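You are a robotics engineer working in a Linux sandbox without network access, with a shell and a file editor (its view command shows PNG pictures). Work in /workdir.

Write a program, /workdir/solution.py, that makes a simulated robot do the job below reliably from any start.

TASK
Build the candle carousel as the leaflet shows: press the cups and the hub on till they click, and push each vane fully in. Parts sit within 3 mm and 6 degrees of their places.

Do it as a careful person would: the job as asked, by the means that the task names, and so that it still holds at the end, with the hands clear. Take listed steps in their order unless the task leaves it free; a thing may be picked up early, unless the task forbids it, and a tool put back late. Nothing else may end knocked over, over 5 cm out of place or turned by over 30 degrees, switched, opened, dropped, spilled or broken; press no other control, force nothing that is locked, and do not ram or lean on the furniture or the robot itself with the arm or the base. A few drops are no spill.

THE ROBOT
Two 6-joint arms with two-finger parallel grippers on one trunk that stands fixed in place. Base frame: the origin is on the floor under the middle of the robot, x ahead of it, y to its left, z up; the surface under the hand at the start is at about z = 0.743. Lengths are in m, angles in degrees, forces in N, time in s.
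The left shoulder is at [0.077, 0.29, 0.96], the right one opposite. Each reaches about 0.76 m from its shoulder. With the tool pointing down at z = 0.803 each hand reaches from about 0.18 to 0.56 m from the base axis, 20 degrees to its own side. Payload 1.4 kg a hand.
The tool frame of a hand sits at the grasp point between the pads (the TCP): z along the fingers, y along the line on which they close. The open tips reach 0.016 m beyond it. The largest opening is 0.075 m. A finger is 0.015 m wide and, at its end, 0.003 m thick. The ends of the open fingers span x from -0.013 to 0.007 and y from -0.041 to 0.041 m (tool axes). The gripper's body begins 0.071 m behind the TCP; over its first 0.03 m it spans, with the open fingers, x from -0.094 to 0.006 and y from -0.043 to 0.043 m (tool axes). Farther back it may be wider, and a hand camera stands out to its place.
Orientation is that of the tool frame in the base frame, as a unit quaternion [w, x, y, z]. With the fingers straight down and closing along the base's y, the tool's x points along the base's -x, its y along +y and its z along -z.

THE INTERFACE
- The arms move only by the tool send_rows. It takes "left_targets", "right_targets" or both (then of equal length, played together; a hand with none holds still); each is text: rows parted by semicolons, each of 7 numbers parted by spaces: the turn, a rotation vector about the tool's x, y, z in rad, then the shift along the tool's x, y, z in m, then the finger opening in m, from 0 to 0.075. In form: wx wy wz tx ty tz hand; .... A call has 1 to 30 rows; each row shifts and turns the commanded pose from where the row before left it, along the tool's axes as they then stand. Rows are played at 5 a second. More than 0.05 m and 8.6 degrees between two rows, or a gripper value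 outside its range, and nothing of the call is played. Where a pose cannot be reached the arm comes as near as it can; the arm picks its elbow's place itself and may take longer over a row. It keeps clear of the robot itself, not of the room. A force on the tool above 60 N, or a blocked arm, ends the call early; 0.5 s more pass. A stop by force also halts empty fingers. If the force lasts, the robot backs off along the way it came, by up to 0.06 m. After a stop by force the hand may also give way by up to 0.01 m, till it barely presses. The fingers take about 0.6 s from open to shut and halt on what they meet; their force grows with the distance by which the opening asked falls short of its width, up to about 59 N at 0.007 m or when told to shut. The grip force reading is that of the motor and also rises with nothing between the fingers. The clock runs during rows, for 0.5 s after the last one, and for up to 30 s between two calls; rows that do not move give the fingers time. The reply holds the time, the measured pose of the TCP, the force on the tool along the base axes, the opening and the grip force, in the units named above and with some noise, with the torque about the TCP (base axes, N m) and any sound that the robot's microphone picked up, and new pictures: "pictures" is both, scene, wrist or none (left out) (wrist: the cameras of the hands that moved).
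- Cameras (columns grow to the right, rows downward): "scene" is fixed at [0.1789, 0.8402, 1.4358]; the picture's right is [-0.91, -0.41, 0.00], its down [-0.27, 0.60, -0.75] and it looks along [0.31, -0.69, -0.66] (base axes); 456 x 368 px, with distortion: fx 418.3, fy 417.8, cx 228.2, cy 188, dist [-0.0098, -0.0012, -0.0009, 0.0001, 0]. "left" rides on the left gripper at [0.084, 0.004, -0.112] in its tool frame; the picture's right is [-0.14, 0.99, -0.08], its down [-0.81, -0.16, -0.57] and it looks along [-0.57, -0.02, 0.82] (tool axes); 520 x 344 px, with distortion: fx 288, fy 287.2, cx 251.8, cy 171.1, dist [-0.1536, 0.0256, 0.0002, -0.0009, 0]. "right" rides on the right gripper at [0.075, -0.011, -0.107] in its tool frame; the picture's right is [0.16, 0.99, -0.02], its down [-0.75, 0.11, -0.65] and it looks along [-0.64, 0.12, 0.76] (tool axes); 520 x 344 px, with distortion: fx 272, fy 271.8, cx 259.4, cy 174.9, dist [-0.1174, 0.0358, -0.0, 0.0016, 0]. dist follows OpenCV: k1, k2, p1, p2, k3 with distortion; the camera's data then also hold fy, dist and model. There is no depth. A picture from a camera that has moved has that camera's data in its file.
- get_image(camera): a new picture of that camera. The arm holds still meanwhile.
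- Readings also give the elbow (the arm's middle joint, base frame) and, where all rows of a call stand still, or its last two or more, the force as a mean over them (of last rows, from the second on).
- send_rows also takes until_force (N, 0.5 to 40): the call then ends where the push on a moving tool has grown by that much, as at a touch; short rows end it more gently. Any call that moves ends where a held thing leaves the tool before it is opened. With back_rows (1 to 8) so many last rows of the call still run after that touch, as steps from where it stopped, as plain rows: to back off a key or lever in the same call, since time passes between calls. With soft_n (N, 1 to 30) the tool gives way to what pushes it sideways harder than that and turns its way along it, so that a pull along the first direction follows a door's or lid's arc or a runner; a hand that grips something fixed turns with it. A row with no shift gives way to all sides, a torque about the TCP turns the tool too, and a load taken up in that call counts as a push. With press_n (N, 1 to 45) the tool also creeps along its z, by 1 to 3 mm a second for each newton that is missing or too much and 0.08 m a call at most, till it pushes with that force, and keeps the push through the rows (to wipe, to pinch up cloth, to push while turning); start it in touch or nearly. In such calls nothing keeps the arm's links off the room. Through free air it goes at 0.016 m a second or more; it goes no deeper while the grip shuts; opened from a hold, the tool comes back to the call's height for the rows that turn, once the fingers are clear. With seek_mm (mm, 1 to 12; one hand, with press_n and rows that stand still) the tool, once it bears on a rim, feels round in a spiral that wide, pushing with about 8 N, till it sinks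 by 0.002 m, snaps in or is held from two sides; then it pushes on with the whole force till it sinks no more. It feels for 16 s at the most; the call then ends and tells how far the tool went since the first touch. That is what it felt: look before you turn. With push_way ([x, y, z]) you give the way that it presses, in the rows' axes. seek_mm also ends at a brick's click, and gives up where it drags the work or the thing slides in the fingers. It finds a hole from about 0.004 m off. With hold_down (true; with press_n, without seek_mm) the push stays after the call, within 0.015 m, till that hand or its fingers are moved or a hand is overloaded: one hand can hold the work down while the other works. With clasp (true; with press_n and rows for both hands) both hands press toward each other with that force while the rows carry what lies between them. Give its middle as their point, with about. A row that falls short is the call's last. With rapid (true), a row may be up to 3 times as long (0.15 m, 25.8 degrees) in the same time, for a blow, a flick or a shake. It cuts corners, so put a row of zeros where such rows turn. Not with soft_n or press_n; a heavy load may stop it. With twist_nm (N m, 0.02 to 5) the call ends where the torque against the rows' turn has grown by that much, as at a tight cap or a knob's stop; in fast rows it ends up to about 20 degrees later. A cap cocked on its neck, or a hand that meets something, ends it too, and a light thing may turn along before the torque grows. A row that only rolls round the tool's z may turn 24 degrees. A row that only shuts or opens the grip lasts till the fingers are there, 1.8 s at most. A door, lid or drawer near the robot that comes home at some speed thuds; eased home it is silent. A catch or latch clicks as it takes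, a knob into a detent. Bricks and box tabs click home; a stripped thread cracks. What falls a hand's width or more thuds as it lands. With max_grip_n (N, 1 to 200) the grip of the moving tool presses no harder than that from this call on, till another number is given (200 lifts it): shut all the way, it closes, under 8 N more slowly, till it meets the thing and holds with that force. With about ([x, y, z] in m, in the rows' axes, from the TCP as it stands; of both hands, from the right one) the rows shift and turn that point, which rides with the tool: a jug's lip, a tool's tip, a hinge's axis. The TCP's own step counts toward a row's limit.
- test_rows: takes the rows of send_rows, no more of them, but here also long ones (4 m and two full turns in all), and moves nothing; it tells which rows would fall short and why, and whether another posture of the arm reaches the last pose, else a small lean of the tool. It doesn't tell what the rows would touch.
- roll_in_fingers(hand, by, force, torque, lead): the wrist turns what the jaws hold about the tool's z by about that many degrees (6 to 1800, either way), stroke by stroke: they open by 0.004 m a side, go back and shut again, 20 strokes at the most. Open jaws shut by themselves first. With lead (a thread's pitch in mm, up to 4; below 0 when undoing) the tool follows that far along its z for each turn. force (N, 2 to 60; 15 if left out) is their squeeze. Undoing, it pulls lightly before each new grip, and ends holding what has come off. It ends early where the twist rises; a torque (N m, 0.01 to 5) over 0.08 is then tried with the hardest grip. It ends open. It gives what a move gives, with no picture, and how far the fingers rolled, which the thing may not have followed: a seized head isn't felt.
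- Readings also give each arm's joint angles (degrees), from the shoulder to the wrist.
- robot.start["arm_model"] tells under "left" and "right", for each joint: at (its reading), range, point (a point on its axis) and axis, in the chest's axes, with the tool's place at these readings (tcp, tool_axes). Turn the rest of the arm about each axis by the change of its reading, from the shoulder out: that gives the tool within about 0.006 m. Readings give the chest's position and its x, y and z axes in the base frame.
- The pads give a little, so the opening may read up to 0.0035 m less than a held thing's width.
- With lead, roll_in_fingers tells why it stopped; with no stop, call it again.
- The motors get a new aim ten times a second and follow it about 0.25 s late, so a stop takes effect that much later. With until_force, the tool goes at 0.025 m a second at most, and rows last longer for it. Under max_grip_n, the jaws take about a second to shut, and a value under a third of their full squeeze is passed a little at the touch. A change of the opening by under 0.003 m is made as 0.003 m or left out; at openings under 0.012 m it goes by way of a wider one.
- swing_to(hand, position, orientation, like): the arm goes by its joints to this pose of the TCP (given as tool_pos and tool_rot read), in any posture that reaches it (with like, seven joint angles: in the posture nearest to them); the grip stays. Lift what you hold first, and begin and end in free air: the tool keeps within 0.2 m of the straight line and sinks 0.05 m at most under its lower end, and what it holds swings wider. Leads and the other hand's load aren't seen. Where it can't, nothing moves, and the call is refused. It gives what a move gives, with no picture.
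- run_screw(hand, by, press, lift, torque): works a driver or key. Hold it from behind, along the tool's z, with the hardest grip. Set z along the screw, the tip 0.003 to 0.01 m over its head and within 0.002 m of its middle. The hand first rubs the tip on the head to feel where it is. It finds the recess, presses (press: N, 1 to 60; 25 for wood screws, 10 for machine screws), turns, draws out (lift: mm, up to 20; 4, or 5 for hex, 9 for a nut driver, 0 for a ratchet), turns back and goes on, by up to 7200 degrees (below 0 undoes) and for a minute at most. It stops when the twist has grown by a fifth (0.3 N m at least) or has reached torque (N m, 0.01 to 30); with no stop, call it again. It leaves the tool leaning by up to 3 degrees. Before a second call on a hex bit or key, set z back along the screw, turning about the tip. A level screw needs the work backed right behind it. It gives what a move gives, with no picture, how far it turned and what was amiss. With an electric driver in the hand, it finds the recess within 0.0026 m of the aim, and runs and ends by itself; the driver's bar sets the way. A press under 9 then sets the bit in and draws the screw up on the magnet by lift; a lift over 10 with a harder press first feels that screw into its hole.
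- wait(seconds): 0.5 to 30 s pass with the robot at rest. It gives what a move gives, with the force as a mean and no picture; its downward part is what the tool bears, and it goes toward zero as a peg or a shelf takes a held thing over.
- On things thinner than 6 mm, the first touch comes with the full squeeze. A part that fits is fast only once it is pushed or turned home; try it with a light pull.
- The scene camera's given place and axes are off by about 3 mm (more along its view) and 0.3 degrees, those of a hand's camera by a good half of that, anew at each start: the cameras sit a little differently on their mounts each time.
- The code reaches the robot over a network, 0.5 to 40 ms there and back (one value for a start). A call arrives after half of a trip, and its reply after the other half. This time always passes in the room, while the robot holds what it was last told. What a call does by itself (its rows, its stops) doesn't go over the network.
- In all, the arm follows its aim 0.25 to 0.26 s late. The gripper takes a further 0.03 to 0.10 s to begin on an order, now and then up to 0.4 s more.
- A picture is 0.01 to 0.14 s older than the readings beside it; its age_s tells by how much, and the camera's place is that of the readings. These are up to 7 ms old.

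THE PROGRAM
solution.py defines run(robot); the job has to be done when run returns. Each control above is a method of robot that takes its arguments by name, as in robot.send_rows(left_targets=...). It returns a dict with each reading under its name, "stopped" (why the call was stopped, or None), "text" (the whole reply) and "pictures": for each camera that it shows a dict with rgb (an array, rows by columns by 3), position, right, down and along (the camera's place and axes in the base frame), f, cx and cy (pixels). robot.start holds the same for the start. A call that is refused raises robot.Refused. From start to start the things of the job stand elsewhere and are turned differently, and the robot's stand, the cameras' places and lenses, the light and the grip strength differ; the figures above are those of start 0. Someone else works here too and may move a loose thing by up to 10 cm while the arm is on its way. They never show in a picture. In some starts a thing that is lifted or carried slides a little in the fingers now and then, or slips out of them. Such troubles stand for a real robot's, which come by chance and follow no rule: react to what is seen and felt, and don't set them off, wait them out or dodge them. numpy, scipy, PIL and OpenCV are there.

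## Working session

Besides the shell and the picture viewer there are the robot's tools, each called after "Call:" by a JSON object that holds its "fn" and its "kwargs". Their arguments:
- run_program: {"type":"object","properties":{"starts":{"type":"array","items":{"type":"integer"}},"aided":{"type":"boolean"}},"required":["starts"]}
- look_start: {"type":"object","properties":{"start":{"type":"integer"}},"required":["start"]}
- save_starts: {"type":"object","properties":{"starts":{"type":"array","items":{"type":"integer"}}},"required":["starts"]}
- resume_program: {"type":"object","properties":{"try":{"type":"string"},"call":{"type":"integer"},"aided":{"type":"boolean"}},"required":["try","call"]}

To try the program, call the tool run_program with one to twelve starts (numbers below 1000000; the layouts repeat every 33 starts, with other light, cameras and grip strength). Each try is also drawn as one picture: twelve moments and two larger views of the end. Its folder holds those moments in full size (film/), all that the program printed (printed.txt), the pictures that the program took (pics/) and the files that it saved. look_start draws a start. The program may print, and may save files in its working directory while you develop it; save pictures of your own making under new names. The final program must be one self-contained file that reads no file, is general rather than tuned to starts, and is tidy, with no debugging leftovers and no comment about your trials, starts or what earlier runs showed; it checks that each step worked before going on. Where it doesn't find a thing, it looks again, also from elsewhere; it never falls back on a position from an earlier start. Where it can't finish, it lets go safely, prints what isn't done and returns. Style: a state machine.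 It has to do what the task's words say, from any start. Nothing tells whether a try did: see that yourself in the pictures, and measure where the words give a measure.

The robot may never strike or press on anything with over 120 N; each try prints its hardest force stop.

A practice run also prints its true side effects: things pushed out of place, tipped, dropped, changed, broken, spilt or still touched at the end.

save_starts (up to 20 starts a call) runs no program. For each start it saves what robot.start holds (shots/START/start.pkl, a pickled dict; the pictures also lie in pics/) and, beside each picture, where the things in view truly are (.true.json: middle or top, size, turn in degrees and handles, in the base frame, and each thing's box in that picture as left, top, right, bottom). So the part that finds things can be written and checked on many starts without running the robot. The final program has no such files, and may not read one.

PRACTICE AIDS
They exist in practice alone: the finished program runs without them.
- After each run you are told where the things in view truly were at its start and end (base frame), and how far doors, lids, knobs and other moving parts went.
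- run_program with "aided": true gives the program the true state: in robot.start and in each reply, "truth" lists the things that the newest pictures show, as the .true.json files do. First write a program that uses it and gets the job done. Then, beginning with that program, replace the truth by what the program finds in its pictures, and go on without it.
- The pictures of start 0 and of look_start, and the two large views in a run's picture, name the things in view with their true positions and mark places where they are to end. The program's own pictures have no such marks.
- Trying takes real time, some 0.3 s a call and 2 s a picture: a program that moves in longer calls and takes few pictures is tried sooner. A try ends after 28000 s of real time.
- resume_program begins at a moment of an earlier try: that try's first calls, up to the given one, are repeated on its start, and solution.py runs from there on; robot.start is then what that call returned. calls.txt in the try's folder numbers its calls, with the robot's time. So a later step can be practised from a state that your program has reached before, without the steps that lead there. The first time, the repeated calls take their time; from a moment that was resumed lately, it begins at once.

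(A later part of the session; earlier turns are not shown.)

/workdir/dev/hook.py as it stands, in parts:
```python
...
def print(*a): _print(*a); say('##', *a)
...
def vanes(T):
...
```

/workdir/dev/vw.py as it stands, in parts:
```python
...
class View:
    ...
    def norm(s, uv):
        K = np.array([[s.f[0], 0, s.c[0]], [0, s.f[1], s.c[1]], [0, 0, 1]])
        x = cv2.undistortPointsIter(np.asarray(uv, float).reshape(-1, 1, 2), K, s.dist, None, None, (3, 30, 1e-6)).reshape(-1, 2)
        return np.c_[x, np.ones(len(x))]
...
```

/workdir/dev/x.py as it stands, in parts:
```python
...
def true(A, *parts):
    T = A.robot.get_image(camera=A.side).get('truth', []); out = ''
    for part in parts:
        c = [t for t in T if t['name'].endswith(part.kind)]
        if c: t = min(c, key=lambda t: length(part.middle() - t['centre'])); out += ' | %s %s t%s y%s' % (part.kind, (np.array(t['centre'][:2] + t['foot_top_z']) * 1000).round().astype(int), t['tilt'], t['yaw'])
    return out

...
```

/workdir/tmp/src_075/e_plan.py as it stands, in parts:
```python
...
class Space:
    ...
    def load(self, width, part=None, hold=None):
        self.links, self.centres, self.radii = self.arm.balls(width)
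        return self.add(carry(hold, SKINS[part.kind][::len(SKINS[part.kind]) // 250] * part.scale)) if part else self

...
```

Call:
{"fn": "run_program", "kwargs": {"starts": [300,301,302,303,304,305,306,307,308,309,310,311]}}

```text
start 300: the program ran to its end; ended at 2311 s after 1753 calls; force stops 0; side effects: none; picture: runs/075_start300/film.png
truly, at the start (base frame, m): carousel foot middle [0.467, -0.024, 0.785], turned -101.0 degrees; carousel spindle middle [0.48, -0.279, 0.854], turned -10.0 degrees; little fir middle [0.305, -0.05, 0.779], turned 60.0 degrees; little fir middle [0.425, 0.41, 0.779], turned 21.0 degrees; little fir middle [0.628, -0.111, 0.779], turned 84.0 degrees; red candle middle [0.365, 0.368, 0.782], turned -97.0 degrees; red candle middle [0.284, -0.151, 0.782], turned 40.0 degrees; red candle middle [0.343, -0.364, 0.782], turned -18.0 degrees; red candle middle [0.273, 0.055, 0.782], turned -17.0 degrees; fan vane middle [0.475, 0.307, 0.762], turned -90.0 degrees; fan vane middle [0.54, 0.306, 0.762], turned -90.0 degrees; fan vane middle [0.606, 0.306, 0.762], turned -90.0 degrees; fan vane middle [0.474, 0.173, 0.762], turned -90.0 degrees; fan vane middle [0.54, 0.173, 0.762], turned -90.0 degrees; fan vane middle [0.605, 0.172, 0.762], turned -90.0 degrees; candle cup middle [0.338, -0.427, 0.761], turned 179.0 degrees
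truly, at the end (base frame, m): carousel foot middle [0.468, -0.025, 0.785], turned -12.0 degrees; carousel spindle middle [0.467, -0.024, 0.879], turned -141.0 degrees; little fir middle [0.451, -0.066, 0.813], turned -111.0 degrees; little fir middle [0.512, -0.017, 0.813], turned -160.0 degrees; little fir middle [0.439, 0.011, 0.813], turned -57.0 degrees; red candle middle [0.416, 0.055, 0.816], turned -138.0 degrees; red candle middle [0.546, 0.027, 0.815], turned 74.0 degrees; red candle middle [0.389, -0.077, 0.815], turned 29.0 degrees; red candle middle [0.519, -0.104, 0.816], turned -53.0 degrees; fan vane middle [0.402, -0.049, 0.984], turned -159.0 degrees; fan vane middle [0.456, -0.093, 0.984], turned -99.0 degrees; fan vane middle [0.413, 0.019, 0.984], turned 141.0 degrees; fan vane middle [0.478, 0.044, 0.984], turned 81.0 degrees; fan vane middle [0.532, 0.0, 0.984], turned 21.0 degrees; fan vane middle [0.522, -0.068, 0.984], turned -39.0 degrees; candle cup middle [0.547, 0.027, 0.78], turned -158.0 degrees
A cup is fitted.
A cup is fitted.
A cup is fitted.
A cup is fitted.
A candle is fitted.
A candle is fitted.
A candle is fitted.
A candle is fitted.
A spindle is fitted.
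A fir is fitted.
A fir is fitted.
A fir is fitted.
A hub is fitted.
The vane did not go home; trying again.
The vane did not go home; trying again.
A vane is fitted.
A vane is fitted.
A vane is fitted.
A vane is fitted.
A vane is fitted.
A vane is fitted.
The carousel is built.

start 301: the program ran to its end; ended at 2398 s after 1742 calls; force stops 0; side effects: none; picture: runs/075_start301/film.png
truly, at the start (base frame, m): carousel foot middle [0.503, 0.124, 0.786], turned -83.0 degrees; carousel spindle middle [0.608, -0.098, 0.855], turned -84.0 degrees; little fir middle [0.368, -0.048, 0.779], turned -145.0 degrees; little fir middle [0.385, 0.45, 0.779], turned -159.0 degrees; little fir middle [0.478, -0.077, 0.779], turned -165.0 degrees; red candle middle [0.688, 0.159, 0.783], turned 13.0 degrees; red candle middle [0.35, 0.208, 0.783], turned -13.0 degrees; red candle middle [0.403, 0.616, 0.783], turned -75.0 degrees; red candle middle [0.329, 0.018, 0.783], turned 53.0 degrees; fan vane middle [0.48, 0.464, 0.762], turned -86.0 degrees; fan vane middle [0.548, 0.469, 0.762], turned -86.0 degrees; fan vane middle [0.615, 0.474, 0.762], turned -86.0 degrees; fan vane middle [0.49, 0.327, 0.762], turned -86.0 degrees; fan vane middle [0.558, 0.332, 0.762], turned -86.0 degrees; fan vane middle [0.625, 0.337, 0.762], turned -86.0 degrees; candle cup middle [0.346, 0.095, 0.761], turned 8.0 degrees
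truly, at the end (base frame, m): carousel foot middle [0.378, 0.047, 0.786], turned 141.0 degrees; carousel spindle middle [0.378, 0.047, 0.881], turned 130.0 degrees; little fir middle [0.412, 0.077, 0.814], turned 58.0 degrees; little fir middle [0.386, 0.002, 0.814], turned -103.0 degrees; little fir middle [0.335, 0.062, 0.814], turned 113.0 degrees; red candle middle [0.283, 0.037, 0.817], turned -40.0 degrees; red candle middle [0.473, 0.057, 0.817], turned -7.0 degrees; red candle middle [0.368, 0.142, 0.816], turned -146.0 degrees; red candle middle [0.388, -0.048, 0.817], turned 44.0 degrees; fan vane middle [0.35, 0.112, 0.987], turned 113.0 degrees; fan vane middle [0.308, 0.055, 0.987], turned 173.0 degrees; fan vane middle [0.336, -0.01, 0.987], turned -127.0 degrees; fan vane middle [0.406, -0.018, 0.987], turned -67.0 degrees; fan vane middle [0.448, 0.039, 0.987], turned -7.0 degrees; fan vane middle [0.42, 0.104, 0.987], turned 53.0 degrees; candle cup middle [0.368, 0.142, 0.78], turned 162.0 degrees
A cup is fitted.
A cup is fitted.
A cup is fitted.
A cup is fitted.
A candle is fitted.
A candle is fitted.
A candle is fitted.
A candle is fitted.
A spindle is fitted.
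A fir is fitted.
A fir is fitted.
A fir is fitted.
A hub is fitted.
A vane is fitted.
A vane is fitted.
A vane is fitted.
A vane is fitted.
A vane is fitted.
A vane is fitted.
The carousel is built.

start 302: the program ran to its end; ended at 2832 s after 1995 calls; force stops 1, the hardest at 60 N; side effects: none; picture: runs/075_start302/film.png
truly, at the start (base frame, m): carousel foot middle [0.666, 0.022, 0.774], turned 25.0 degrees; carousel spindle middle [0.661, -0.25, 0.835], turned -92.0 degrees; little fir middle [0.421, -0.122, 0.768], turned 179.0 degrees; little fir middle [0.596, 0.214, 0.768], turned -48.0 degrees; little fir middle [0.458, -0.05, 0.768], turned -172.0 degrees; red candle middle [0.36, 0.4, 0.771], turned 131.0 degrees; red candle middle [0.465, 0.596, 0.771], turned -155.0 degrees; red candle middle [0.364, 0.486, 0.771], turned 127.0 degrees; red candle middle [0.5, -0.296, 0.771], turned 120.0 degrees; fan vane middle [0.588, 0.471, 0.756], turned -103.0 degrees; fan vane middle [0.648, 0.457, 0.756], turned -103.0 degrees; fan vane middle [0.707, 0.443, 0.756], turned -103.0 degrees; fan vane middle [0.558, 0.343, 0.756], turned -103.0 degrees; fan vane middle [0.617, 0.329, 0.756], turned -103.0 degrees; fan vane middle [0.677, 0.315, 0.756], turned -103.0 degrees; candle cup middle [0.39, 0.145, 0.753], turned -165.0 degrees
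truly, at the end (base frame, m): carousel foot middle [0.443, 0.094, 0.774], turned -27.0 degrees; carousel spindle middle [0.443, 0.094, 0.858], turned -153.0 degrees; little fir middle [0.483, 0.092, 0.799], turned 72.0 degrees; little fir middle [0.421, 0.06, 0.799], turned 43.0 degrees; little fir middle [0.424, 0.13, 0.799], turned 128.0 degrees; red candle middle [0.418, 0.174, 0.801], turned 104.0 degrees; red candle middle [0.469, 0.014, 0.801], turned 132.0 degrees; red candle middle [0.523, 0.119, 0.801], turned 68.0 degrees; red candle middle [0.363, 0.069, 0.801], turned 168.0 degrees; fan vane middle [0.436, 0.032, 0.951], turned -97.0 degrees; fan vane middle [0.385, 0.069, 0.951], turned -157.0 degrees; fan vane middle [0.392, 0.132, 0.951], turned 143.0 degrees; fan vane middle [0.5, 0.119, 0.951], turned 23.0 degrees; fan vane middle [0.45, 0.157, 0.951], turned 83.0 degrees; fan vane middle [0.494, 0.056, 0.951], turned -37.0 degrees; candle cup middle [0.468, 0.014, 0.769], turned 2.0 degrees
A cup is fitted.
A cup is fitted.
Setback in 'press': stopped in row 3 (right hand): the force on the tool passed its limit at 60 N (the readings are from after the stop); the commanded pose is now the measured one
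A cup is fitted.
A cup is fitted.
A candle is fitted.
A candle is fitted.
A candle is fitted.
A candle is fitted.
A spindle is fitted.
A fir is fitted.
A fir is fitted.
A fir is fitted.
A hub is fitted.
A vane is fitted.
A vane is fitted.
A vane is fitted.
A vane is fitted.
A vane is fitted.
A vane is fitted.
The carousel is built.

start 303: the program ran to its end; ended at 3809 s after 2508 calls; force stops 0; side effects: none; picture: runs/075_start303/film.png
truly, at the start (base frame, m): carousel foot middle [0.574, -0.13, 0.777], turned -102.0 degrees; carousel spindle middle [0.715, -0.39, 0.844], turned 179.0 degrees; little fir middle [0.362, 0.156, 0.771], turned -105.0 degrees; little fir middle [0.372, -0.408, 0.771], turned -55.0 degrees; little fir middle [0.387, 0.343, 0.771], turned 80.0 degrees; red candle middle [0.529, -0.334, 0.774], turned -158.0 degrees; red candle middle [0.377, 0.206, 0.774], turned -50.0 degrees; red candle middle [0.504, -0.414, 0.774], turned 113.0 degrees; red candle middle [0.349, -0.522, 0.774], turned 63.0 degrees; fan vane middle [0.571, 0.263, 0.756], turned -104.0 degrees; fan vane middle [0.634, 0.247, 0.756], turned -104.0 degrees; fan vane middle [0.696, 0.231, 0.756], turned -104.0 degrees; fan vane middle [0.54, 0.144, 0.756], turned -104.0 degrees; fan vane middle [0.603, 0.128, 0.756], turned -104.0 degrees; fan vane middle [0.665, 0.112, 0.756], turned -104.0 degrees; candle cup middle [0.391, -0.042, 0.754], turned -62.0 degrees
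truly, at the end (base frame, m): carousel foot middle [0.405, -0.123, 0.777], turned -63.0 degrees; carousel spindle middle [0.405, -0.122, 0.868], turned -33.0 degrees; little fir middle [0.385, -0.084, 0.805], turned 120.0 degrees; little fir middle [0.448, -0.125, 0.805], turned 163.0 degrees; little fir middle [0.381, -0.159, 0.805], turned 105.0 degrees; red candle middle [0.376, -0.209, 0.807], turned -148.0 degrees; red candle middle [0.433, -0.036, 0.807], turned -83.0 degrees; red candle middle [0.318, -0.094, 0.807], turned 168.0 degrees; red candle middle [0.491, -0.151, 0.807], turned 117.0 degrees; fan vane middle [0.392, -0.056, 0.969], turned 101.0 degrees; fan vane middle [0.341, -0.101, 0.969], turned 161.0 degrees; fan vane middle [0.353, -0.167, 0.969], turned -139.0 degrees; fan vane middle [0.468, -0.144, 0.969], turned -19.0 degrees; fan vane middle [0.418, -0.189, 0.969], turned -79.0 degrees; fan vane middle [0.457, -0.077, 0.969], turned 41.0 degrees; candle cup middle [0.433, -0.036, 0.772], turned -156.0 degrees
A cup is fitted.
A cup is fitted.
Setback in 'lift': stopped in row 6 (right hand): the held thing left the tool; the commanded pose is now the measured one
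A cup is fitted.
A cup is fitted.
A candle is fitted.
A candle is fitted.
A candle is fitted.
A candle is fitted.
A spindle is fitted.
A fir is fitted.
A fir is fitted.
A fir is fitted.
A hub is fitted.
A vane is fitted.
A vane is fitted.
A vane is fitted.
A vane is fitted.
A vane is fitted.
Setback in 'carry': stopped in row 1 (left hand): the held thing left the tool; the commanded pose is now the measured one
A vane is fitted.
The carousel is built.

start 304: the program ran to its end; ended at 2610 s after 1807 calls; force stops 0; side effects: none; picture: runs/075_start304/film.png
truly, at the start (base frame, m): carousel foot middle [0.471, 0.018, 0.767], turned -75.0 degrees; carousel spindle middle [0.524, -0.269, 0.829], turned -46.0 degrees; little fir middle [0.498, -0.163, 0.761], turned 50.0 degrees; little fir middle [0.378, -0.345, 0.761], turned -170.0 degrees; little fir middle [0.326, 0.527, 0.761], turned 172.0 degrees; red candle middle [0.327, -0.41, 0.764], turned -50.0 degrees; red candle middle [0.388, 0.47, 0.764], turned -146.0 degrees; red candle middle [0.607, -0.053, 0.764], turned 76.0 degrees; red candle middle [0.646, 0.476, 0.764], turned -123.0 degrees; fan vane middle [0.452, 0.338, 0.748], turned -81.0 degrees; fan vane middle [0.51, 0.347, 0.748], turned -81.0 degrees; fan vane middle [0.568, 0.356, 0.748], turned -81.0 degrees; fan vane middle [0.473, 0.205, 0.748], turned -81.0 degrees; fan vane middle [0.531, 0.214, 0.748], turned -81.0 degrees; fan vane middle [0.59, 0.224, 0.748], turned -81.0 degrees; candle cup middle [0.217, -0.313, 0.745], turned 142.0 degrees
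truly, at the end (base frame, m): carousel foot middle [0.352, -0.051, 0.767], turned -51.0 degrees; carousel spindle middle [0.352, -0.051, 0.851], turned 117.0 degrees; little fir middle [0.318, -0.029, 0.792], turned 122.0 degrees; little fir middle [0.388, -0.032, 0.792], turned 28.0 degrees; little fir middle [0.35, -0.092, 0.792], turned 169.0 degrees; red candle middle [0.361, 0.033, 0.794], turned 32.0 degrees; red candle middle [0.344, -0.135, 0.794], turned 133.0 degrees; red candle middle [0.437, -0.059, 0.794], turned 71.0 degrees; red candle middle [0.268, -0.043, 0.794], turned 143.0 degrees; fan vane middle [0.297, -0.082, 0.946], turned -151.0 degrees; fan vane middle [0.351, -0.114, 0.946], turned -91.0 degrees; fan vane middle [0.298, -0.019, 0.946], turned 149.0 degrees; fan vane middle [0.407, -0.02, 0.946], turned 29.0 degrees; fan vane middle [0.406, -0.083, 0.946], turned -31.0 degrees; fan vane middle [0.353, 0.012, 0.946], turned 89.0 degrees; candle cup middle [0.437, -0.059, 0.762], turned -120.0 degrees
A cup is fitted.
A cup is fitted.
A cup is fitted.
Setback in 'approach': a cup is not where it was
A cup is fitted.
A candle is fitted.
A candle is fitted.
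A candle is fitted.
A candle is fitted.
Setback in 'carry': stopped in row 1 (right hand): the held thing left the tool; the commanded pose is now the measured one
A spindle is fitted.
A fir is fitted.
A fir is fitted.
The fir did not go home; trying again.
A fir is fitted.
Setback in 'lift': stopped in row 6 (right hand): the held thing left the tool; the commanded pose is now the measured one
A hub is fitted.
A vane is fitted.
A vane is fitted.
A vane is fitted.
A vane is fitted.
A vane is fitted.
A vane is fitted.
The carousel is built.

start 305: the program ran to its end; ended at 2353 s after 1688 calls; force stops 0; side effects: none; picture: runs/075_start305/film.png
truly, at the start (base frame, m): carousel foot middle [0.44, 0.045, 0.767], turned -102.0 degrees; carousel spindle middle [0.508, -0.205, 0.831], turned 67.0 degrees; little fir middle [0.304, 0.381, 0.761], turned 173.0 degrees; little fir middle [0.276, 0.265, 0.761], turned 129.0 degrees; little fir middle [0.331, -0.24, 0.761], turned -172.0 degrees; red candle middle [0.266, 0.078, 0.764], turned -101.0 degrees; red candle middle [0.626, -0.057, 0.764], turned -79.0 degrees; red candle middle [0.217, 0.409, 0.764], turned 3.0 degrees; red candle middle [0.383, -0.416, 0.764], turned -175.0 degrees; fan vane middle [0.4, 0.44, 0.747], turned -79.0 degrees; fan vane middle [0.464, 0.452, 0.747], turned -79.0 degrees; fan vane middle [0.527, 0.465, 0.747], turned -79.0 degrees; fan vane middle [0.428, 0.302, 0.747], turned -79.0 degrees; fan vane middle [0.491, 0.315, 0.747], turned -79.0 degrees; fan vane middle [0.554, 0.327, 0.747], turned -79.0 degrees; candle cup middle [0.581, 0.058, 0.745], turned -135.0 degrees
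truly, at the end (base frame, m): carousel foot middle [0.394, 0.007, 0.767], turned -127.0 degrees; carousel spindle middle [0.394, 0.007, 0.855], turned 71.0 degrees; little fir middle [0.433, -0.007, 0.794], turned -73.0 degrees; little fir middle [0.362, -0.021, 0.794], turned 50.0 degrees; little fir middle [0.386, 0.048, 0.794], turned -174.0 degrees; red candle middle [0.406, -0.08, 0.795], turned -138.0 degrees; red candle middle [0.306, -0.004, 0.795], turned -59.0 degrees; red candle middle [0.481, 0.019, 0.795], turned 54.0 degrees; red candle middle [0.382, 0.095, 0.797], turned -109.0 degrees; fan vane middle [0.353, 0.058, 0.953], turned 128.0 degrees; fan vane middle [0.33, -0.003, 0.953], turned -172.0 degrees; fan vane middle [0.37, -0.053, 0.953], turned -112.0 degrees; fan vane middle [0.434, -0.044, 0.953], turned -52.0 degrees; fan vane middle [0.458, 0.017, 0.953], turned 8.0 degrees; fan vane middle [0.417, 0.067, 0.953], turned 68.0 degrees; candle cup middle [0.481, 0.019, 0.762], turned 38.0 degrees
A cup is fitted.
Setback in 'approach': a cup is not where it was
A cup is fitted.
A cup is fitted.
A cup is fitted.
A candle is fitted.
A candle is fitted.
A candle is fitted.
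A candle is fitted.
A spindle is fitted.
A fir is fitted.
A fir is fitted.
A fir is fitted.
A hub is fitted.
A vane is fitted.
A vane is fitted.
A vane is fitted.
A vane is fitted.
A vane is fitted.
A vane is fitted.
The carousel is built.

start 306: the program ran to its end; ended at 2174 s after 1558 calls; force stops 0; side effects: none; picture: runs/075_start306/film.png
truly, at the start (base frame, m): carousel foot middle [0.432, -0.005, 0.779], turned -84.0 degrees; carousel spindle middle [0.53, -0.249, 0.842], turned 175.0 degrees; little fir middle [0.287, -0.253, 0.774], turned 8.0 degrees; little fir middle [0.362, 0.246, 0.774], turned 151.0 degrees; little fir middle [0.218, -0.363, 0.774], turned -58.0 degrees; red candle middle [0.257, 0.315, 0.777], turned 89.0 degrees; red candle middle [0.246, -0.06, 0.777], turned 171.0 degrees; red candle middle [0.49, -0.365, 0.777], turned 16.0 degrees; red candle middle [0.41, -0.45, 0.777], turned -53.0 degrees; fan vane middle [0.446, 0.296, 0.761], turned -90.0 degrees; fan vane middle [0.509, 0.295, 0.761], turned -90.0 degrees; fan vane middle [0.572, 0.295, 0.761], turned -90.0 degrees; fan vane middle [0.445, 0.174, 0.761], turned -90.0 degrees; fan vane middle [0.508, 0.174, 0.761], turned -90.0 degrees; fan vane middle [0.571, 0.173, 0.761], turned -90.0 degrees; candle cup middle [0.408, -0.261, 0.758], turned -119.0 degrees
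truly, at the end (base frame, m): carousel foot middle [0.412, -0.113, 0.779], turned -64.0 degrees; carousel spindle middle [0.412, -0.113, 0.865], turned 9.0 degrees; little fir middle [0.418, -0.154, 0.805], turned -150.0 degrees; little fir middle [0.443, -0.087, 0.805], turned -79.0 degrees; little fir middle [0.374, -0.098, 0.805], turned 101.0 degrees; red candle middle [0.493, -0.14, 0.807], turned 26.0 degrees; red candle middle [0.439, -0.032, 0.807], turned -151.0 degrees; red candle middle [0.33, -0.086, 0.807], turned 72.0 degrees; fan vane middle [0.354, -0.14, 0.96], turned -155.0 degrees; fan vane middle [0.406, -0.176, 0.96], turned -95.0 degrees; fan vane middle [0.359, -0.076, 0.96], turned 145.0 degrees; fan vane middle [0.417, -0.05, 0.96], turned 85.0 degrees; fan vane middle [0.469, -0.086, 0.96], turned 25.0 degrees; fan vane middle [0.463, -0.149, 0.96], turned -35.0 degrees; candle cup middle [0.439, -0.032, 0.775], turned -62.0 degrees; candle cup middle [0.33, -0.086, 0.775], turned 116.0 degrees
A cup is fitted.
A cup is fitted.
A cup is fitted.
A cup is fitted.
A candle is fitted.
A candle is fitted.
A candle is fitted.
A candle is fitted.
A spindle is fitted.
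A fir is fitted.
A fir is fitted.
A fir is fitted.
Setback in 'approach': a hub is not where it was
A hub is fitted.
A vane is fitted.
A vane is fitted.
A vane is fitted.
A vane is fitted.
A vane is fitted.
A vane is fitted.
The carousel is built.

start 307: the program ran to its end; ended at 2438 s after 1712 calls; force stops 0; side effects: none; picture: runs/075_start307/film.png
truly, at the start (base frame, m): carousel foot middle [0.466, 0.093, 0.778], turned -93.0 degrees; carousel spindle middle [0.635, -0.065, 0.844], turned -140.0 degrees; little fir middle [0.332, -0.194, 0.772], turned 155.0 degrees; little fir middle [0.583, -0.27, 0.772], turned -26.0 degrees; little fir middle [0.486, -0.207, 0.772], turned 3.0 degrees; red candle middle [0.389, -0.176, 0.775], turned 64.0 degrees; red candle middle [0.311, 0.365, 0.775], turned 17.0 degrees; red candle middle [0.371, 0.552, 0.775], turned -28.0 degrees; red candle middle [0.269, 0.457, 0.775], turned 41.0 degrees; fan vane middle [0.467, 0.474, 0.758], turned -77.0 degrees; fan vane middle [0.533, 0.489, 0.758], turned -77.0 degrees; fan vane middle [0.601, 0.503, 0.758], turned -76.0 degrees; fan vane middle [0.498, 0.343, 0.758], turned -77.0 degrees; fan vane middle [0.563, 0.358, 0.758], turned -77.0 degrees; fan vane middle [0.629, 0.373, 0.758], turned -77.0 degrees; candle cup middle [0.338, -0.034, 0.755], turned -35.0 degrees
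truly, at the end (base frame, m): carousel foot middle [0.454, 0.047, 0.778], turned 148.0 degrees; carousel spindle middle [0.453, 0.047, 0.869], turned 32.0 degrees; little fir middle [0.477, 0.011, 0.806], turned -20.0 degrees; little fir middle [0.473, 0.086, 0.806], turned 168.0 degrees; little fir middle [0.41, 0.046, 0.806], turned 92.0 degrees; red candle middle [0.475, -0.041, 0.808], turned 78.0 degrees; red candle middle [0.433, 0.135, 0.808], turned -76.0 degrees; red candle middle [0.365, 0.026, 0.808], turned -121.0 degrees; red candle middle [0.542, 0.068, 0.808], turned -66.0 degrees; fan vane middle [0.388, 0.06, 0.969], turned 169.0 degrees; fan vane middle [0.431, 0.111, 0.969], turned 109.0 degrees; fan vane middle [0.41, -0.003, 0.97], turned -131.0 degrees; fan vane middle [0.475, -0.016, 0.97], turned -71.0 degrees; fan vane middle [0.519, 0.034, 0.969], turned -11.0 degrees; fan vane middle [0.497, 0.098, 0.969], turned 49.0 degrees; candle cup middle [0.542, 0.068, 0.773], turned -83.0 degrees
A cup is fitted.
A cup is fitted.
A cup is fitted.
A cup is fitted.
A candle is fitted.
A candle is fitted.
A candle is fitted.
A candle is fitted.
A spindle is fitted.
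A fir is fitted.
A fir is fitted.
A fir is fitted.
Setback in 'lift': stopped in row 4 (left hand): the held thing left the tool; the commanded pose is now the measured one
A hub is fitted.
A vane is fitted.
A vane is fitted.
A vane is fitted.
A vane is fitted.
A vane is fitted.
A vane is fitted.
The carousel is built.

start 308: the program ran to its end; ended at 2494 s after 1785 calls; force stops 0; side effects: none; picture: runs/075_start308/film.png
truly, at the start (base frame, m): carousel foot middle [0.483, -0.02, 0.778], turned -83.0 degrees; carousel spindle middle [0.577, -0.378, 0.843], turned -164.0 degrees; little fir middle [0.348, 0.304, 0.772], turned -22.0 degrees; little fir middle [0.453, 0.413, 0.772], turned -4.0 degrees; little fir middle [0.628, -0.077, 0.772], turned -58.0 degrees; red candle middle [0.303, -0.062, 0.775], turned 124.0 degrees; red candle middle [0.322, 0.362, 0.775], turned -152.0 degrees; red candle middle [0.303, -0.259, 0.775], turned -144.0 degrees; red candle middle [0.29, -0.428, 0.775], turned 162.0 degrees; fan vane middle [0.524, 0.321, 0.757], turned -94.0 degrees; fan vane middle [0.583, 0.316, 0.757], turned -94.0 degrees; fan vane middle [0.643, 0.312, 0.757], turned -94.0 degrees; fan vane middle [0.515, 0.195, 0.757], turned -94.0 degrees; fan vane middle [0.574, 0.19, 0.757], turned -94.0 degrees; fan vane middle [0.634, 0.186, 0.757], turned -94.0 degrees; candle cup middle [0.361, -0.223, 0.756], turned -114.0 degrees
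truly, at the end (base frame, m): carousel foot middle [0.422, -0.08, 0.778], turned -62.0 degrees; carousel spindle middle [0.422, -0.08, 0.866], turned -149.0 degrees; little fir middle [0.402, -0.117, 0.805], turned -68.0 degrees; little fir middle [0.4, -0.044, 0.805], turned -59.0 degrees; little fir middle [0.464, -0.079, 0.805], turned 91.0 degrees; red candle middle [0.448, 0.004, 0.807], turned 152.0 degrees; red candle middle [0.337, -0.055, 0.808], turned 133.0 degrees; red candle middle [0.397, -0.165, 0.807], turned -142.0 degrees; red candle middle [0.507, -0.105, 0.807], turned -109.0 degrees; fan vane middle [0.406, -0.017, 0.965], turned 104.0 degrees; fan vane middle [0.359, -0.063, 0.965], turned 164.0 degrees; fan vane middle [0.376, -0.126, 0.965], turned -136.0 degrees; fan vane middle [0.485, -0.098, 0.965], turned -16.0 degrees; fan vane middle [0.439, -0.143, 0.965], turned -76.0 degrees; fan vane middle [0.469, -0.034, 0.965], turned 44.0 degrees; candle cup middle [0.337, -0.055, 0.774], turned -84.0 degrees
A cup is fitted.
A cup is fitted.
A cup is fitted.
A cup is fitted.
A candle is fitted.
A candle is fitted.
A candle is fitted.
A candle is fitted.
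A spindle is fitted.
The fir did not go home; trying again.
A fir is fitted.
A fir is fitted.
A fir is fitted.
A hub is fitted.
A vane is fitted.
A vane is fitted.
A vane is fitted.
A vane is fitted.
A vane is fitted.
A vane is fitted.
The carousel is built.

start 309: the program ran to its end; ended at 2612 s after 1848 calls; force stops 2, the hardest at 60 N; side effects: none; picture: runs/075_start309/film.png
truly, at the start (base frame, m): carousel foot middle [0.553, -0.054, 0.777], turned -96.0 degrees; carousel spindle middle [0.724, -0.25, 0.841], turned -84.0 degrees; little fir middle [0.536, 0.49, 0.771], turned 152.0 degrees; little fir middle [0.621, -0.354, 0.771], turned 106.0 degrees; little fir middle [0.486, 0.435, 0.771], turned -148.0 degrees; red candle middle [0.344, 0.047, 0.774], turned 4.0 degrees; red candle middle [0.359, -0.079, 0.774], turned -120.0 degrees; red candle middle [0.498, -0.349, 0.774], turned -167.0 degrees; red candle middle [0.395, 0.345, 0.774], turned 51.0 degrees; fan vane middle [0.536, 0.328, 0.755], turned -89.0 degrees; fan vane middle [0.608, 0.329, 0.755], turned -89.0 degrees; fan vane middle [0.676, 0.329, 0.755], turned -89.0 degrees; fan vane middle [0.542, 0.198, 0.755], turned -89.0 degrees; fan vane middle [0.61, 0.199, 0.755], turned -89.0 degrees; fan vane middle [0.678, 0.199, 0.755], turned -89.0 degrees; candle cup middle [0.362, -0.174, 0.754], turned -84.0 degrees
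truly, at the end (base frame, m): carousel foot middle [0.48, -0.094, 0.777], turned 114.0 degrees; carousel spindle middle [0.48, -0.094, 0.865], turned -23.0 degrees; little fir middle [0.522, -0.089, 0.803], turned -10.0 degrees; little fir middle [0.463, -0.133, 0.803], turned 171.0 degrees; little fir middle [0.455, -0.06, 0.803], turned 171.0 degrees; red candle middle [0.511, -0.01, 0.805], turned 14.0 degrees; red candle middle [0.563, -0.125, 0.805], turned -110.0 degrees; red candle middle [0.397, -0.062, 0.805], turned -127.0 degrees; red candle middle [0.449, -0.177, 0.805], turned 1.0 degrees; fan vane middle [0.488, -0.159, 0.964], turned -83.0 degrees; fan vane middle [0.428, -0.133, 0.964], turned -143.0 degrees; fan vane middle [0.42, -0.068, 0.964], turned 157.0 degrees; fan vane middle [0.472, -0.029, 0.964], turned 97.0 degrees; fan vane middle [0.533, -0.054, 0.964], turned 37.0 degrees; fan vane middle [0.541, -0.12, 0.964], turned -23.0 degrees; candle cup middle [0.563, -0.125, 0.772], turned 104.0 degrees
Setback in 'approach': a foot is not where it was
A cup is fitted.
Setback in 'press': stopped in row 2 (right hand): the force on the tool passed its limit at 60 N (the readings are from after the stop); the commanded pose is now the measured one
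A cup is fitted.
Setback in 'press': stopped in row 10 (right hand): the force on the tool passed its limit at 60 N (the readings are from after the stop); the commanded pose is now the measured one
A cup is fitted.
A cup is fitted.
A candle is fitted.
A candle is fitted.
A candle is fitted.
A candle is fitted.
A spindle is fitted.
A fir is fitted.
A fir is fitted.
A fir is fitted.
A hub is fitted.
A vane is fitted.
A vane is fitted.
A vane is fitted.
A vane is fitted.
A vane is fitted.
A vane is fitted.
The carousel is built.

start 310: the program ran to its end; ended at 2630 s after 1845 calls; force stops 0; side effects: none; picture: runs/075_start310/film.png
truly, at the start (base frame, m): carousel foot middle [0.499, 0.039, 0.786], turned -111.0 degrees; carousel spindle middle [0.641, -0.181, 0.85], turned 171.0 degrees; little fir middle [0.374, -0.419, 0.78], turned -78.0 degrees; little fir middle [0.394, 0.381, 0.78], turned 0.0 degrees; little fir middle [0.72, -0.029, 0.78], turned 8.0 degrees; red candle middle [0.385, 0.422, 0.783], turned 36.0 degrees; red candle middle [0.392, -0.291, 0.783], turned 77.0 degrees; red candle middle [0.512, -0.284, 0.783], turned -166.0 degrees; red candle middle [0.364, 0.125, 0.783], turned -145.0 degrees; fan vane middle [0.556, 0.369, 0.766], turned -81.0 degrees; fan vane middle [0.618, 0.379, 0.766], turned -81.0 degrees; fan vane middle [0.68, 0.388, 0.766], turned -81.0 degrees; fan vane middle [0.576, 0.24, 0.766], turned -81.0 degrees; fan vane middle [0.638, 0.249, 0.766], turned -81.0 degrees; fan vane middle [0.7, 0.259, 0.766], turned -81.0 degrees; candle cup middle [0.407, -0.175, 0.763], turned 126.0 degrees
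truly, at the end (base frame, m): carousel foot middle [0.41, 0.001, 0.786], turned 139.0 degrees; carousel spindle middle [0.41, 0.001, 0.874], turned -53.0 degrees; little fir middle [0.449, -0.015, 0.812], turned 126.0 degrees; little fir middle [0.377, -0.025, 0.812], turned 70.0 degrees; little fir middle [0.405, 0.042, 0.812], turned -127.0 degrees; red candle middle [0.417, -0.087, 0.814], turned -65.0 degrees; red candle middle [0.498, 0.008, 0.815], turned 113.0 degrees; red candle middle [0.403, 0.089, 0.814], turned -117.0 degrees; red candle middle [0.322, -0.005, 0.814], turned -173.0 degrees; fan vane middle [0.403, -0.064, 0.972], turned -97.0 degrees; fan vane middle [0.351, -0.025, 0.972], turned -157.0 degrees; fan vane middle [0.358, 0.04, 0.972], turned 143.0 degrees; fan vane middle [0.47, 0.027, 0.972], turned 23.0 degrees; fan vane middle [0.418, 0.066, 0.972], turned 83.0 degrees; fan vane middle [0.462, -0.038, 0.972], turned -37.0 degrees; candle cup middle [0.322, -0.006, 0.781], turned 56.0 degrees
A cup is fitted.
A cup is fitted.
A cup is fitted.
A cup is fitted.
A candle is fitted.
A candle is fitted.
Setback in 'align': left hand out of reach, approached as far as the arm can
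The candle did not go home; trying again.
Setback in 'align': left hand out of reach, approached as far as the arm can
The candle did not go home; trying again.
Setback in 'align': left hand out of reach, approached as far as the arm can
The candle did not go home; trying again.
Setback in 'align': left hand out of reach, approached as far as the arm can
A candle is fitted.
A candle is fitted.
A spindle is fitted.
Setback in 'sight': a hub is not where it was
A fir is fitted.
A fir is fitted.
A fir is fitted.
A hub is fitted.
A vane is fitted.
A vane is fitted.
A vane is fitted.
A vane is fitted.
A vane is fitted.
A vane is fitted.
The carousel is built.

start 311: the program ran to its end; ended at 2678 s after 1888 calls; force stops 1, the hardest at 60 N; side effects: none; picture: runs/075_start311/film.png
truly, at the start (base frame, m): carousel foot middle [0.604, -0.062, 0.786], turned -77.0 degrees; carousel spindle middle [0.691, -0.323, 0.852], turned -147.0 degrees; little fir middle [0.759, -0.059, 0.78], turned -105.0 degrees; little fir middle [0.616, -0.21, 0.78], turned -113.0 degrees; little fir middle [0.434, 0.397, 0.78], turned -129.0 degrees; red candle middle [0.398, 0.35, 0.783], turned 94.0 degrees; red candle middle [0.523, -0.27, 0.783], turned -116.0 degrees; red candle middle [0.485, 0.434, 0.783], turned -20.0 degrees; red candle middle [0.501, -0.238, 0.783], turned 39.0 degrees; fan vane middle [0.512, 0.335, 0.765], turned -87.0 degrees; fan vane middle [0.579, 0.339, 0.765], turned -87.0 degrees; fan vane middle [0.646, 0.343, 0.765], turned -87.0 degrees; fan vane middle [0.519, 0.205, 0.765], turned -87.0 degrees; fan vane middle [0.586, 0.209, 0.765], turned -87.0 degrees; fan vane middle [0.653, 0.213, 0.765], turned -87.0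 degrees; candle cup middle [0.394, -0.168, 0.763], turned 135.0 degrees
truly, at the end (base frame, m): carousel foot middle [0.421, -0.083, 0.786], turned -59.0 degrees; carousel spindle middle [0.421, -0.083, 0.876], turned -164.0 degrees; little fir middle [0.463, -0.094, 0.813], turned 132.0 degrees; little fir middle [0.391, -0.115, 0.813], turned -119.0 degrees; little fir middle [0.409, -0.042, 0.813], turned 112.0 degrees; red candle middle [0.333, -0.061, 0.815], turned 34.0 degrees; red candle middle [0.509, -0.106, 0.815], turned -86.0 degrees; red candle middle [0.443, 0.005, 0.815], turned -79.0 degrees; red candle middle [0.399, -0.171, 0.815], turned 83.0 degrees; fan vane middle [0.422, -0.15, 0.977], turned -89.0 degrees; fan vane middle [0.363, -0.118, 0.977], turned -149.0 degrees; fan vane middle [0.362, -0.051, 0.977], turned 151.0 degrees; fan vane middle [0.478, -0.049, 0.977], turned 31.0 degrees; fan vane middle [0.42, -0.016, 0.977], turned 91.0 degrees; fan vane middle [0.479, -0.116, 0.977], turned -29.0 degrees; candle cup middle [0.443, 0.005, 0.781], turned 119.0 degrees
A cup is fitted.
A cup is fitted.
Setback in 'press': stopped in row 3 (right hand): the force on the tool passed its limit at 60 N (the readings are from after the stop); the commanded pose is now the measured one
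A cup is fitted.
A cup is fitted.
A candle is fitted.
A candle is fitted.
A candle is fitted.
A candle is fitted.
A spindle is fitted.
A fir is fitted.
A fir is fitted.
A fir is fitted.
A hub is fitted.
A vane is fitted.
A vane is fitted.
A vane is fitted.
A vane is fitted.
A vane is fitted.
A vane is fitted.
The carousel is built.
```

```bash
cd /workdir; ls runs/075_start300 | head; cat dev/ks.py; cat > dev/ends075.py <<'E'
import numpy as np, json
# foot(xyz,turn), spindle(xyz,turn), firs, candles, vanes(xyz,turn): from the run's reply, mm
D = {
300: ([468,-25,785,-12],[467,-24,879,-141],[[451,-66,813],[512,-17,813],[439,11,813]],[[416,55,816],[546,27,815],[389,-77,815],[519,-104,816]],[[402,-49,984,-159],[456,-93,984,-99],[413,19,984,141],[478,44,984,81],[532,0,984,21],[522,-68,984,-39]]),
301: ([378,47,786,141],[378,47,881,130],[[412,77,814],[386,2,814],[335,62,814]],[[283,37,817],[473,57,817],[368,142,816],[388,-48,817]],[[350,112,987,113],[308,55,987,173],[336,-10,987,-127],[406,-18,987,-67],[448,39,987,-7],[420,104,987,53]]),
302: ([443,94,774,-27],[443,94,858,-153],[[483,92,799],[421,60,799],[424,130,799]],[[418,174,801],[469,14,801],[523,119,801],[363,69,801]],[[436,32,951,-97],[385,69,951,-157],[392,132,951,143],[500,119,951,23],[450,157,951,83],[494,56,951,-37]]),
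303: ([405,-123,777,-63],[405,-122,868,-33],[[385,-84,805],[448,-125,805],[381,-159,805]],[[376,-209,807],[433,-36,807],[318,-94,807],[491,-151,807]],[[392,-56,969,101],[341,-101,969,161],[353,-167,969,-139],[468,-144,969,-19],[418,-189,969,-79],[457,-77,969,41]]),
304: ([352,-51,767,-51],[352,-51,851,117],[[318,-29,792],[388,-32,792],[350,-92,792]],[[361,33,794],[344,-135,794],[437,-59,794],[268,-43,794]],[[297,-82,946,-151],[351,-114,946,-91],[298,-19,946,149],[407,-20,946,29],[406,-83,946,-31],[353,12,946,89]]),
305: ([394,7,767,-127],[394,7,855,71],[[433,-7,794],[362,-21,794],[386,48,794]],[[406,-80,795],[306,-4,795],[481,19,795],[382,95,797]],[[353,58,953,128],[330,-3,953,-172],[370,-53,953,-112],[434,-44,953,-52],[458,17,953,8],[417,67,953,68]]),
306: ([412,-113,779,-64],[412,-113,865,9],[[418,-154,805],[443,-87,805],[374,-98,805]],[[493,-140,807],[439,-32,807],[330,-86,807]],[[354,-140,960,-155],[406,-176,960,-95],[359,-76,960,145],[417,-50,960,85],[469,-86,960,25],[463,-149,960,-35]]),
307: ([454,47,778,148],[453,47,869,32],[[477,11,806],[473,86,806],[410,46,806]],[[475,-41,808],[433,135,808],[365,26,808],[542,68,808]],[[388,60,969,169],[431,111,969,109],[410,-3,970,-131],[475,-16,970,-71],[519,34,969,-11],[497,98,969,49]]),
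308: ([422,-80,778,-62],[422,-80,866,-149],[[402,-117,805],[400,-44,805],[464,-79,805]],[[448,4,807],[337,-55,808],[397,-165,807],[507,-105,807]],[[406,-17,965,104],[359,-63,965,164],[376,-126,965,-136],[485,-98,965,-16],[439,-143,965,-76],[469,-34,965,44]]),
309: ([480,-94,777,114],[480,-94,865,-23],[[522,-89,803],[463,-133,803],[455,-60,803]],[[511,-10,805],[563,-125,805],[397,-62,805],[449,-177,805]],[[488,-159,964,-83],[428,-133,964,-143],[420,-68,964,157],[472,-29,964,97],[533,-54,964,37],[541,-120,964,-23]]),
310: ([410,1,786,139],[410,1,874,-53],[[449,-15,812],[377,-25,812],[405,42,812]],[[417,-87,814],[498,8,815],[403,89,814],[322,-5,814]],[[403,-64,972,-97],[351,-25,972,-157],[358,40,972,143],[470,27,972,23],[418,66,972,83],[462,-38,972,-37]]),
311: ([421,-83,786,-59],[421,-83,876,-164],[[463,-94,813],[391,-115,813],[409,-42,813]],[[333,-61,815],[509,-106,815],[443,5,815],[399,-171,815]],[[422,-150,977,-89],[363,-118,977,-149],[362,-51,977,151],[478,-49,977,31],[420,-16,977,91],[479,-116,977,-29]]),
}
def report(D):
    np.set_printoptions(precision=1, suppress=True, linewidth=200)
    for s, v in D.items():
        F, S, T, C, V = map(lambda a: np.array(a, float), v); n = lambda a: np.linalg.norm(a, axis=-1)
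        size = [t for t in json.load(open(f'/workdir/shots/{s % 33}/pics/000_scene.true.json'))['things'] if 'foot' in t['name']][0]['size']
        k = n(C[:, :2] - F[:2]).mean() / 90; k2 = size[0] / 0.224
        print(s, 'k %.3f %.3f' % (k, k2), 'vanes out', n(V[:, :2] - S[:2]) - 65.6 * k2 - 0.2, 'z', V[:, 2].min() - F[2] - 189 * k2, '| spindle %.1f %.1f' % (n(S[:2] - F[:2]), S[2] - F[2] - 89.5 * k2), 'candles', C[:, 2] - F[2] - 29 * k2, 'firs', T[:, 2] - F[2] - 27 * k2)
if __name__ == '__main__': report(D)
E
python dev/ends075.py | cut -c1-220
```

```text
calls.txt
film
film.png
pics
printed.txt
solution.py
from lib import *
import os
for r in sorted(sum((glob.glob(f'/workdir/runs/{n}_*') for n in sys.argv[1:]),[])):
    s=int(r.split('start')[1]); T=truth(s%33); st=glob.glob(r+'/state_*.pkl')
    if not st: continue
    k=pickle.load(open(st[0],'rb'))['scale']; z={t['name']:np.array(t['size'])*1000 for t in T}
    L=[l.split() for l in open(r+'/dev.txt') if 'true vanes' in l]; vals=[[float(x.split(':')[1]) for x in l if ':' in x] for l in L]
    kt=z['carousel foot'][:2].mean()/224
    if vals: d=65.6*(k-kt); print(r[-12:],s%33,'k %.4f true %.4f %.4f'%(k,kt,z['carousel spindle'][2]/205),z['fan vane'],'min',np.sort(sum(vals[3:],[9]*3))[:3]+d,'end',np.round(np.array(vals[-1])+d,1))
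300 k 1.049 1.049 vanes out [ 0.6  0.8  0.  -0.1  0.3  1.4] z 0.71875 | spindle 1.4 0.1 candles [ 0.6 -0.4 -0.4  0.6] firs [-0.3 -0.3 -0.3]
301 k 1.061 1.062 vanes out [0.9 0.6 0.9 0.9 0.6 0.9] z 0.1875 | spindle 0.0 -0.1 candles [ 0.2  0.2 -0.8  0.2] firs [-0.7 -0.7 -0.7]
302 k 0.932 0.938 vanes out [0.7 1.5 1.9 0.5 1.7 1.9] z -0.1875 | spindle 0.0 0.1 candles [-0.2 -0.2 -0.2 -0.2] firs [-0.3 -0.3 -0.3]
303 k 1.012 1.013 vanes out [0.6 0.7 2.1 0.1 1.6 2.1] z 0.46875 | spindle 1.0 0.3 candles [0.6 0.6 0.6 0.6] firs [0.6 0.6 0.6]
304 k 0.941 0.946 vanes out [0.8 0.7 0.5 0.8 0.5 0.7] z 0.125 | spindle 0.0 -0.7 candles [-0.4 -0.4 -0.4 -0.4] firs [-0.6 -0.6 -0.6]
305 k 0.981 0.982 vanes out [ 0.8  0.1 -0.   0.2  0.1 -0.4] z 0.375 | spindle 0.0 0.1 candles [-0.5 -0.5 -0.5  1.5] firs [0.5 0.5 0.5]
306 k 0.952 0.951 vanes out [ 1.4  0.7  2.1  0.6  0.5 -0.2] z 1.28125 | spindle 0.0 0.9 candles [0.4 0.4 0.4] firs [0.3 0.3 0.3]
307 k 1.008 1.009 vanes out [-0.1  1.3 -0.4  0.3  0.9  1. ] z 0.3125 | spindle 1.0 0.7 candles [0.7 0.7 0.7 0.7] firs [0.8 0.8 0.8]
308 k 0.983 0.987 vanes out [0.1 0.3 0.1 0.6 0.3 0.8] z 0.53125 | spindle 0.0 -0.3 candles [0.4 1.4 0.4 0.4] firs [0.4 0.4 0.4]
309 k 0.988 0.991 vanes out [ 0.3 -0.2  0.2  0.3  1.2  1.1] z -0.3125 | spindle 0.0 -0.7 candles [-0.7 -0.7 -0.7 -0.7] firs [-0.8 -0.8 -0.8]
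310 k 0.981 0.982 vanes out [ 0.7 -0.2  0.4  0.8  0.9  0.4] z 0.375 | spindle 0.0 0.1 candles [-0.5  0.5 -0.5 -0.5] firs [-0.5 -0.5 -0.5]
311 k 1.009 1.009 vanes out [ 0.6  1.4  0.7 -0.   0.6  0.3] z 0.3125 | spindle 0.0 -0.3 candles [-0.3 -0.3 -0.3 -0.3] firs [-0.2 -0.2 -0.2]
```

View /workdir/runs/075_start306/film.png

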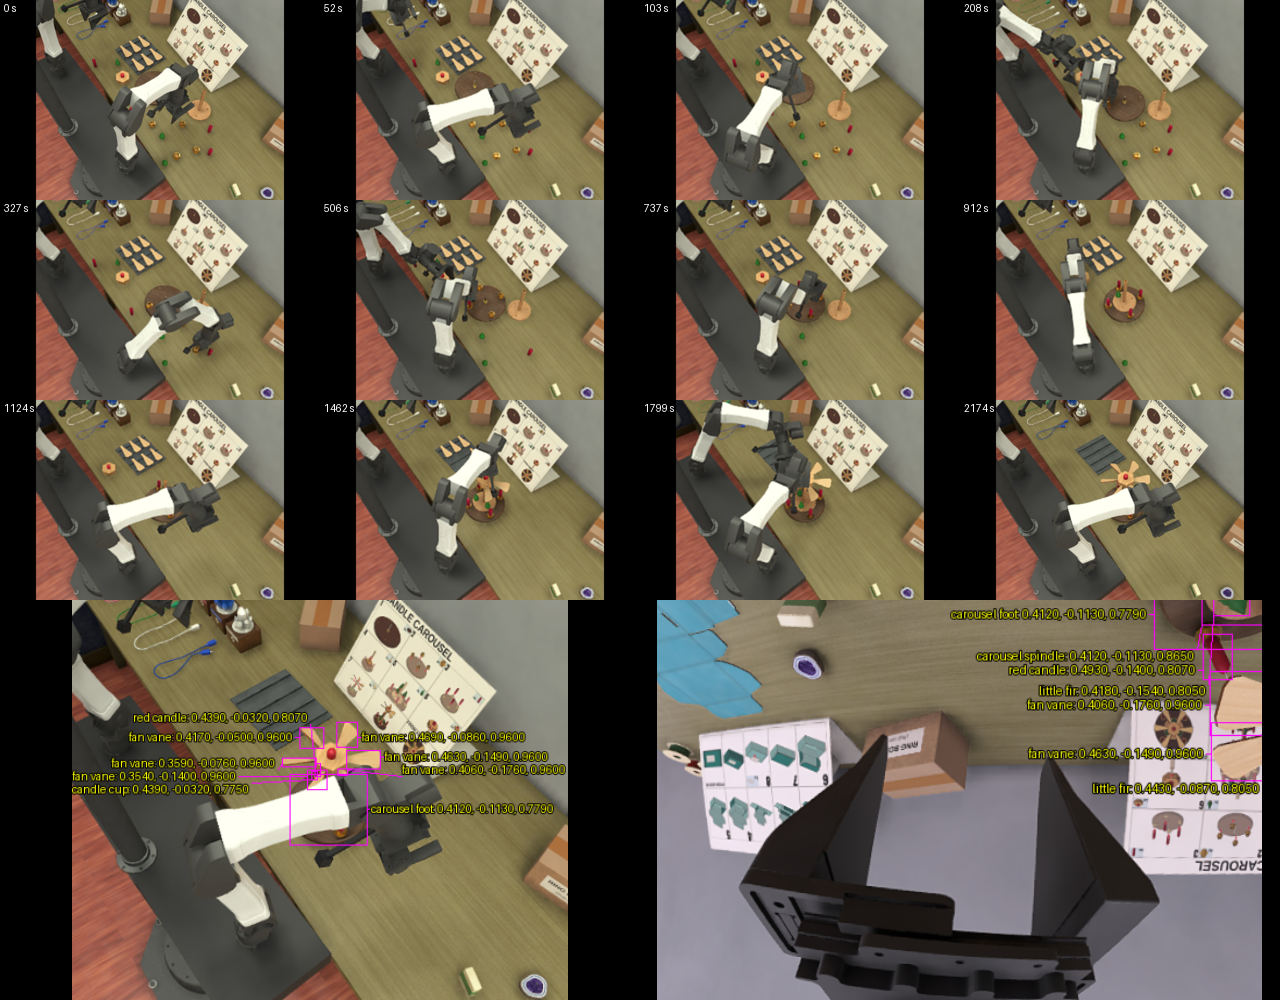

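```bash
cd /workdir; cat > dev/last.py <<'E'
import glob, sys, cv2, numpy as np
runs = sorted(glob.glob(f'/workdir/runs/{sys.argv[1]}_*'))
for n, group in enumerate((runs[:6], runs[6:])):
    rows = []
    for r in group:
        F = sorted((f for f in glob.glob(r + '/pics/*.png') if 'scene' not in f), key=lambda p: int(p.split('/')[-1].split('_')[0]))[-4:]
        ims = [cv2.imread(f)[::-1, ::-1][40:, 90:430].copy() for f in (F[0], F[3])]
        cv2.putText(ims[0], r[-3:], (5, 295), 0, 0.8, (0, 255, 255), 2); rows.append(np.hstack(ims))
    if rows: cv2.imwrite(f'/workdir/tmp/last{n}.png', np.vstack([np.hstack(rows[i:i + 2]) for i in range(0, len(rows) - 1, 2)]))
E
python dev/last.py 075; ls runs/075_start306/pics | wc -l
```

```text
766
```

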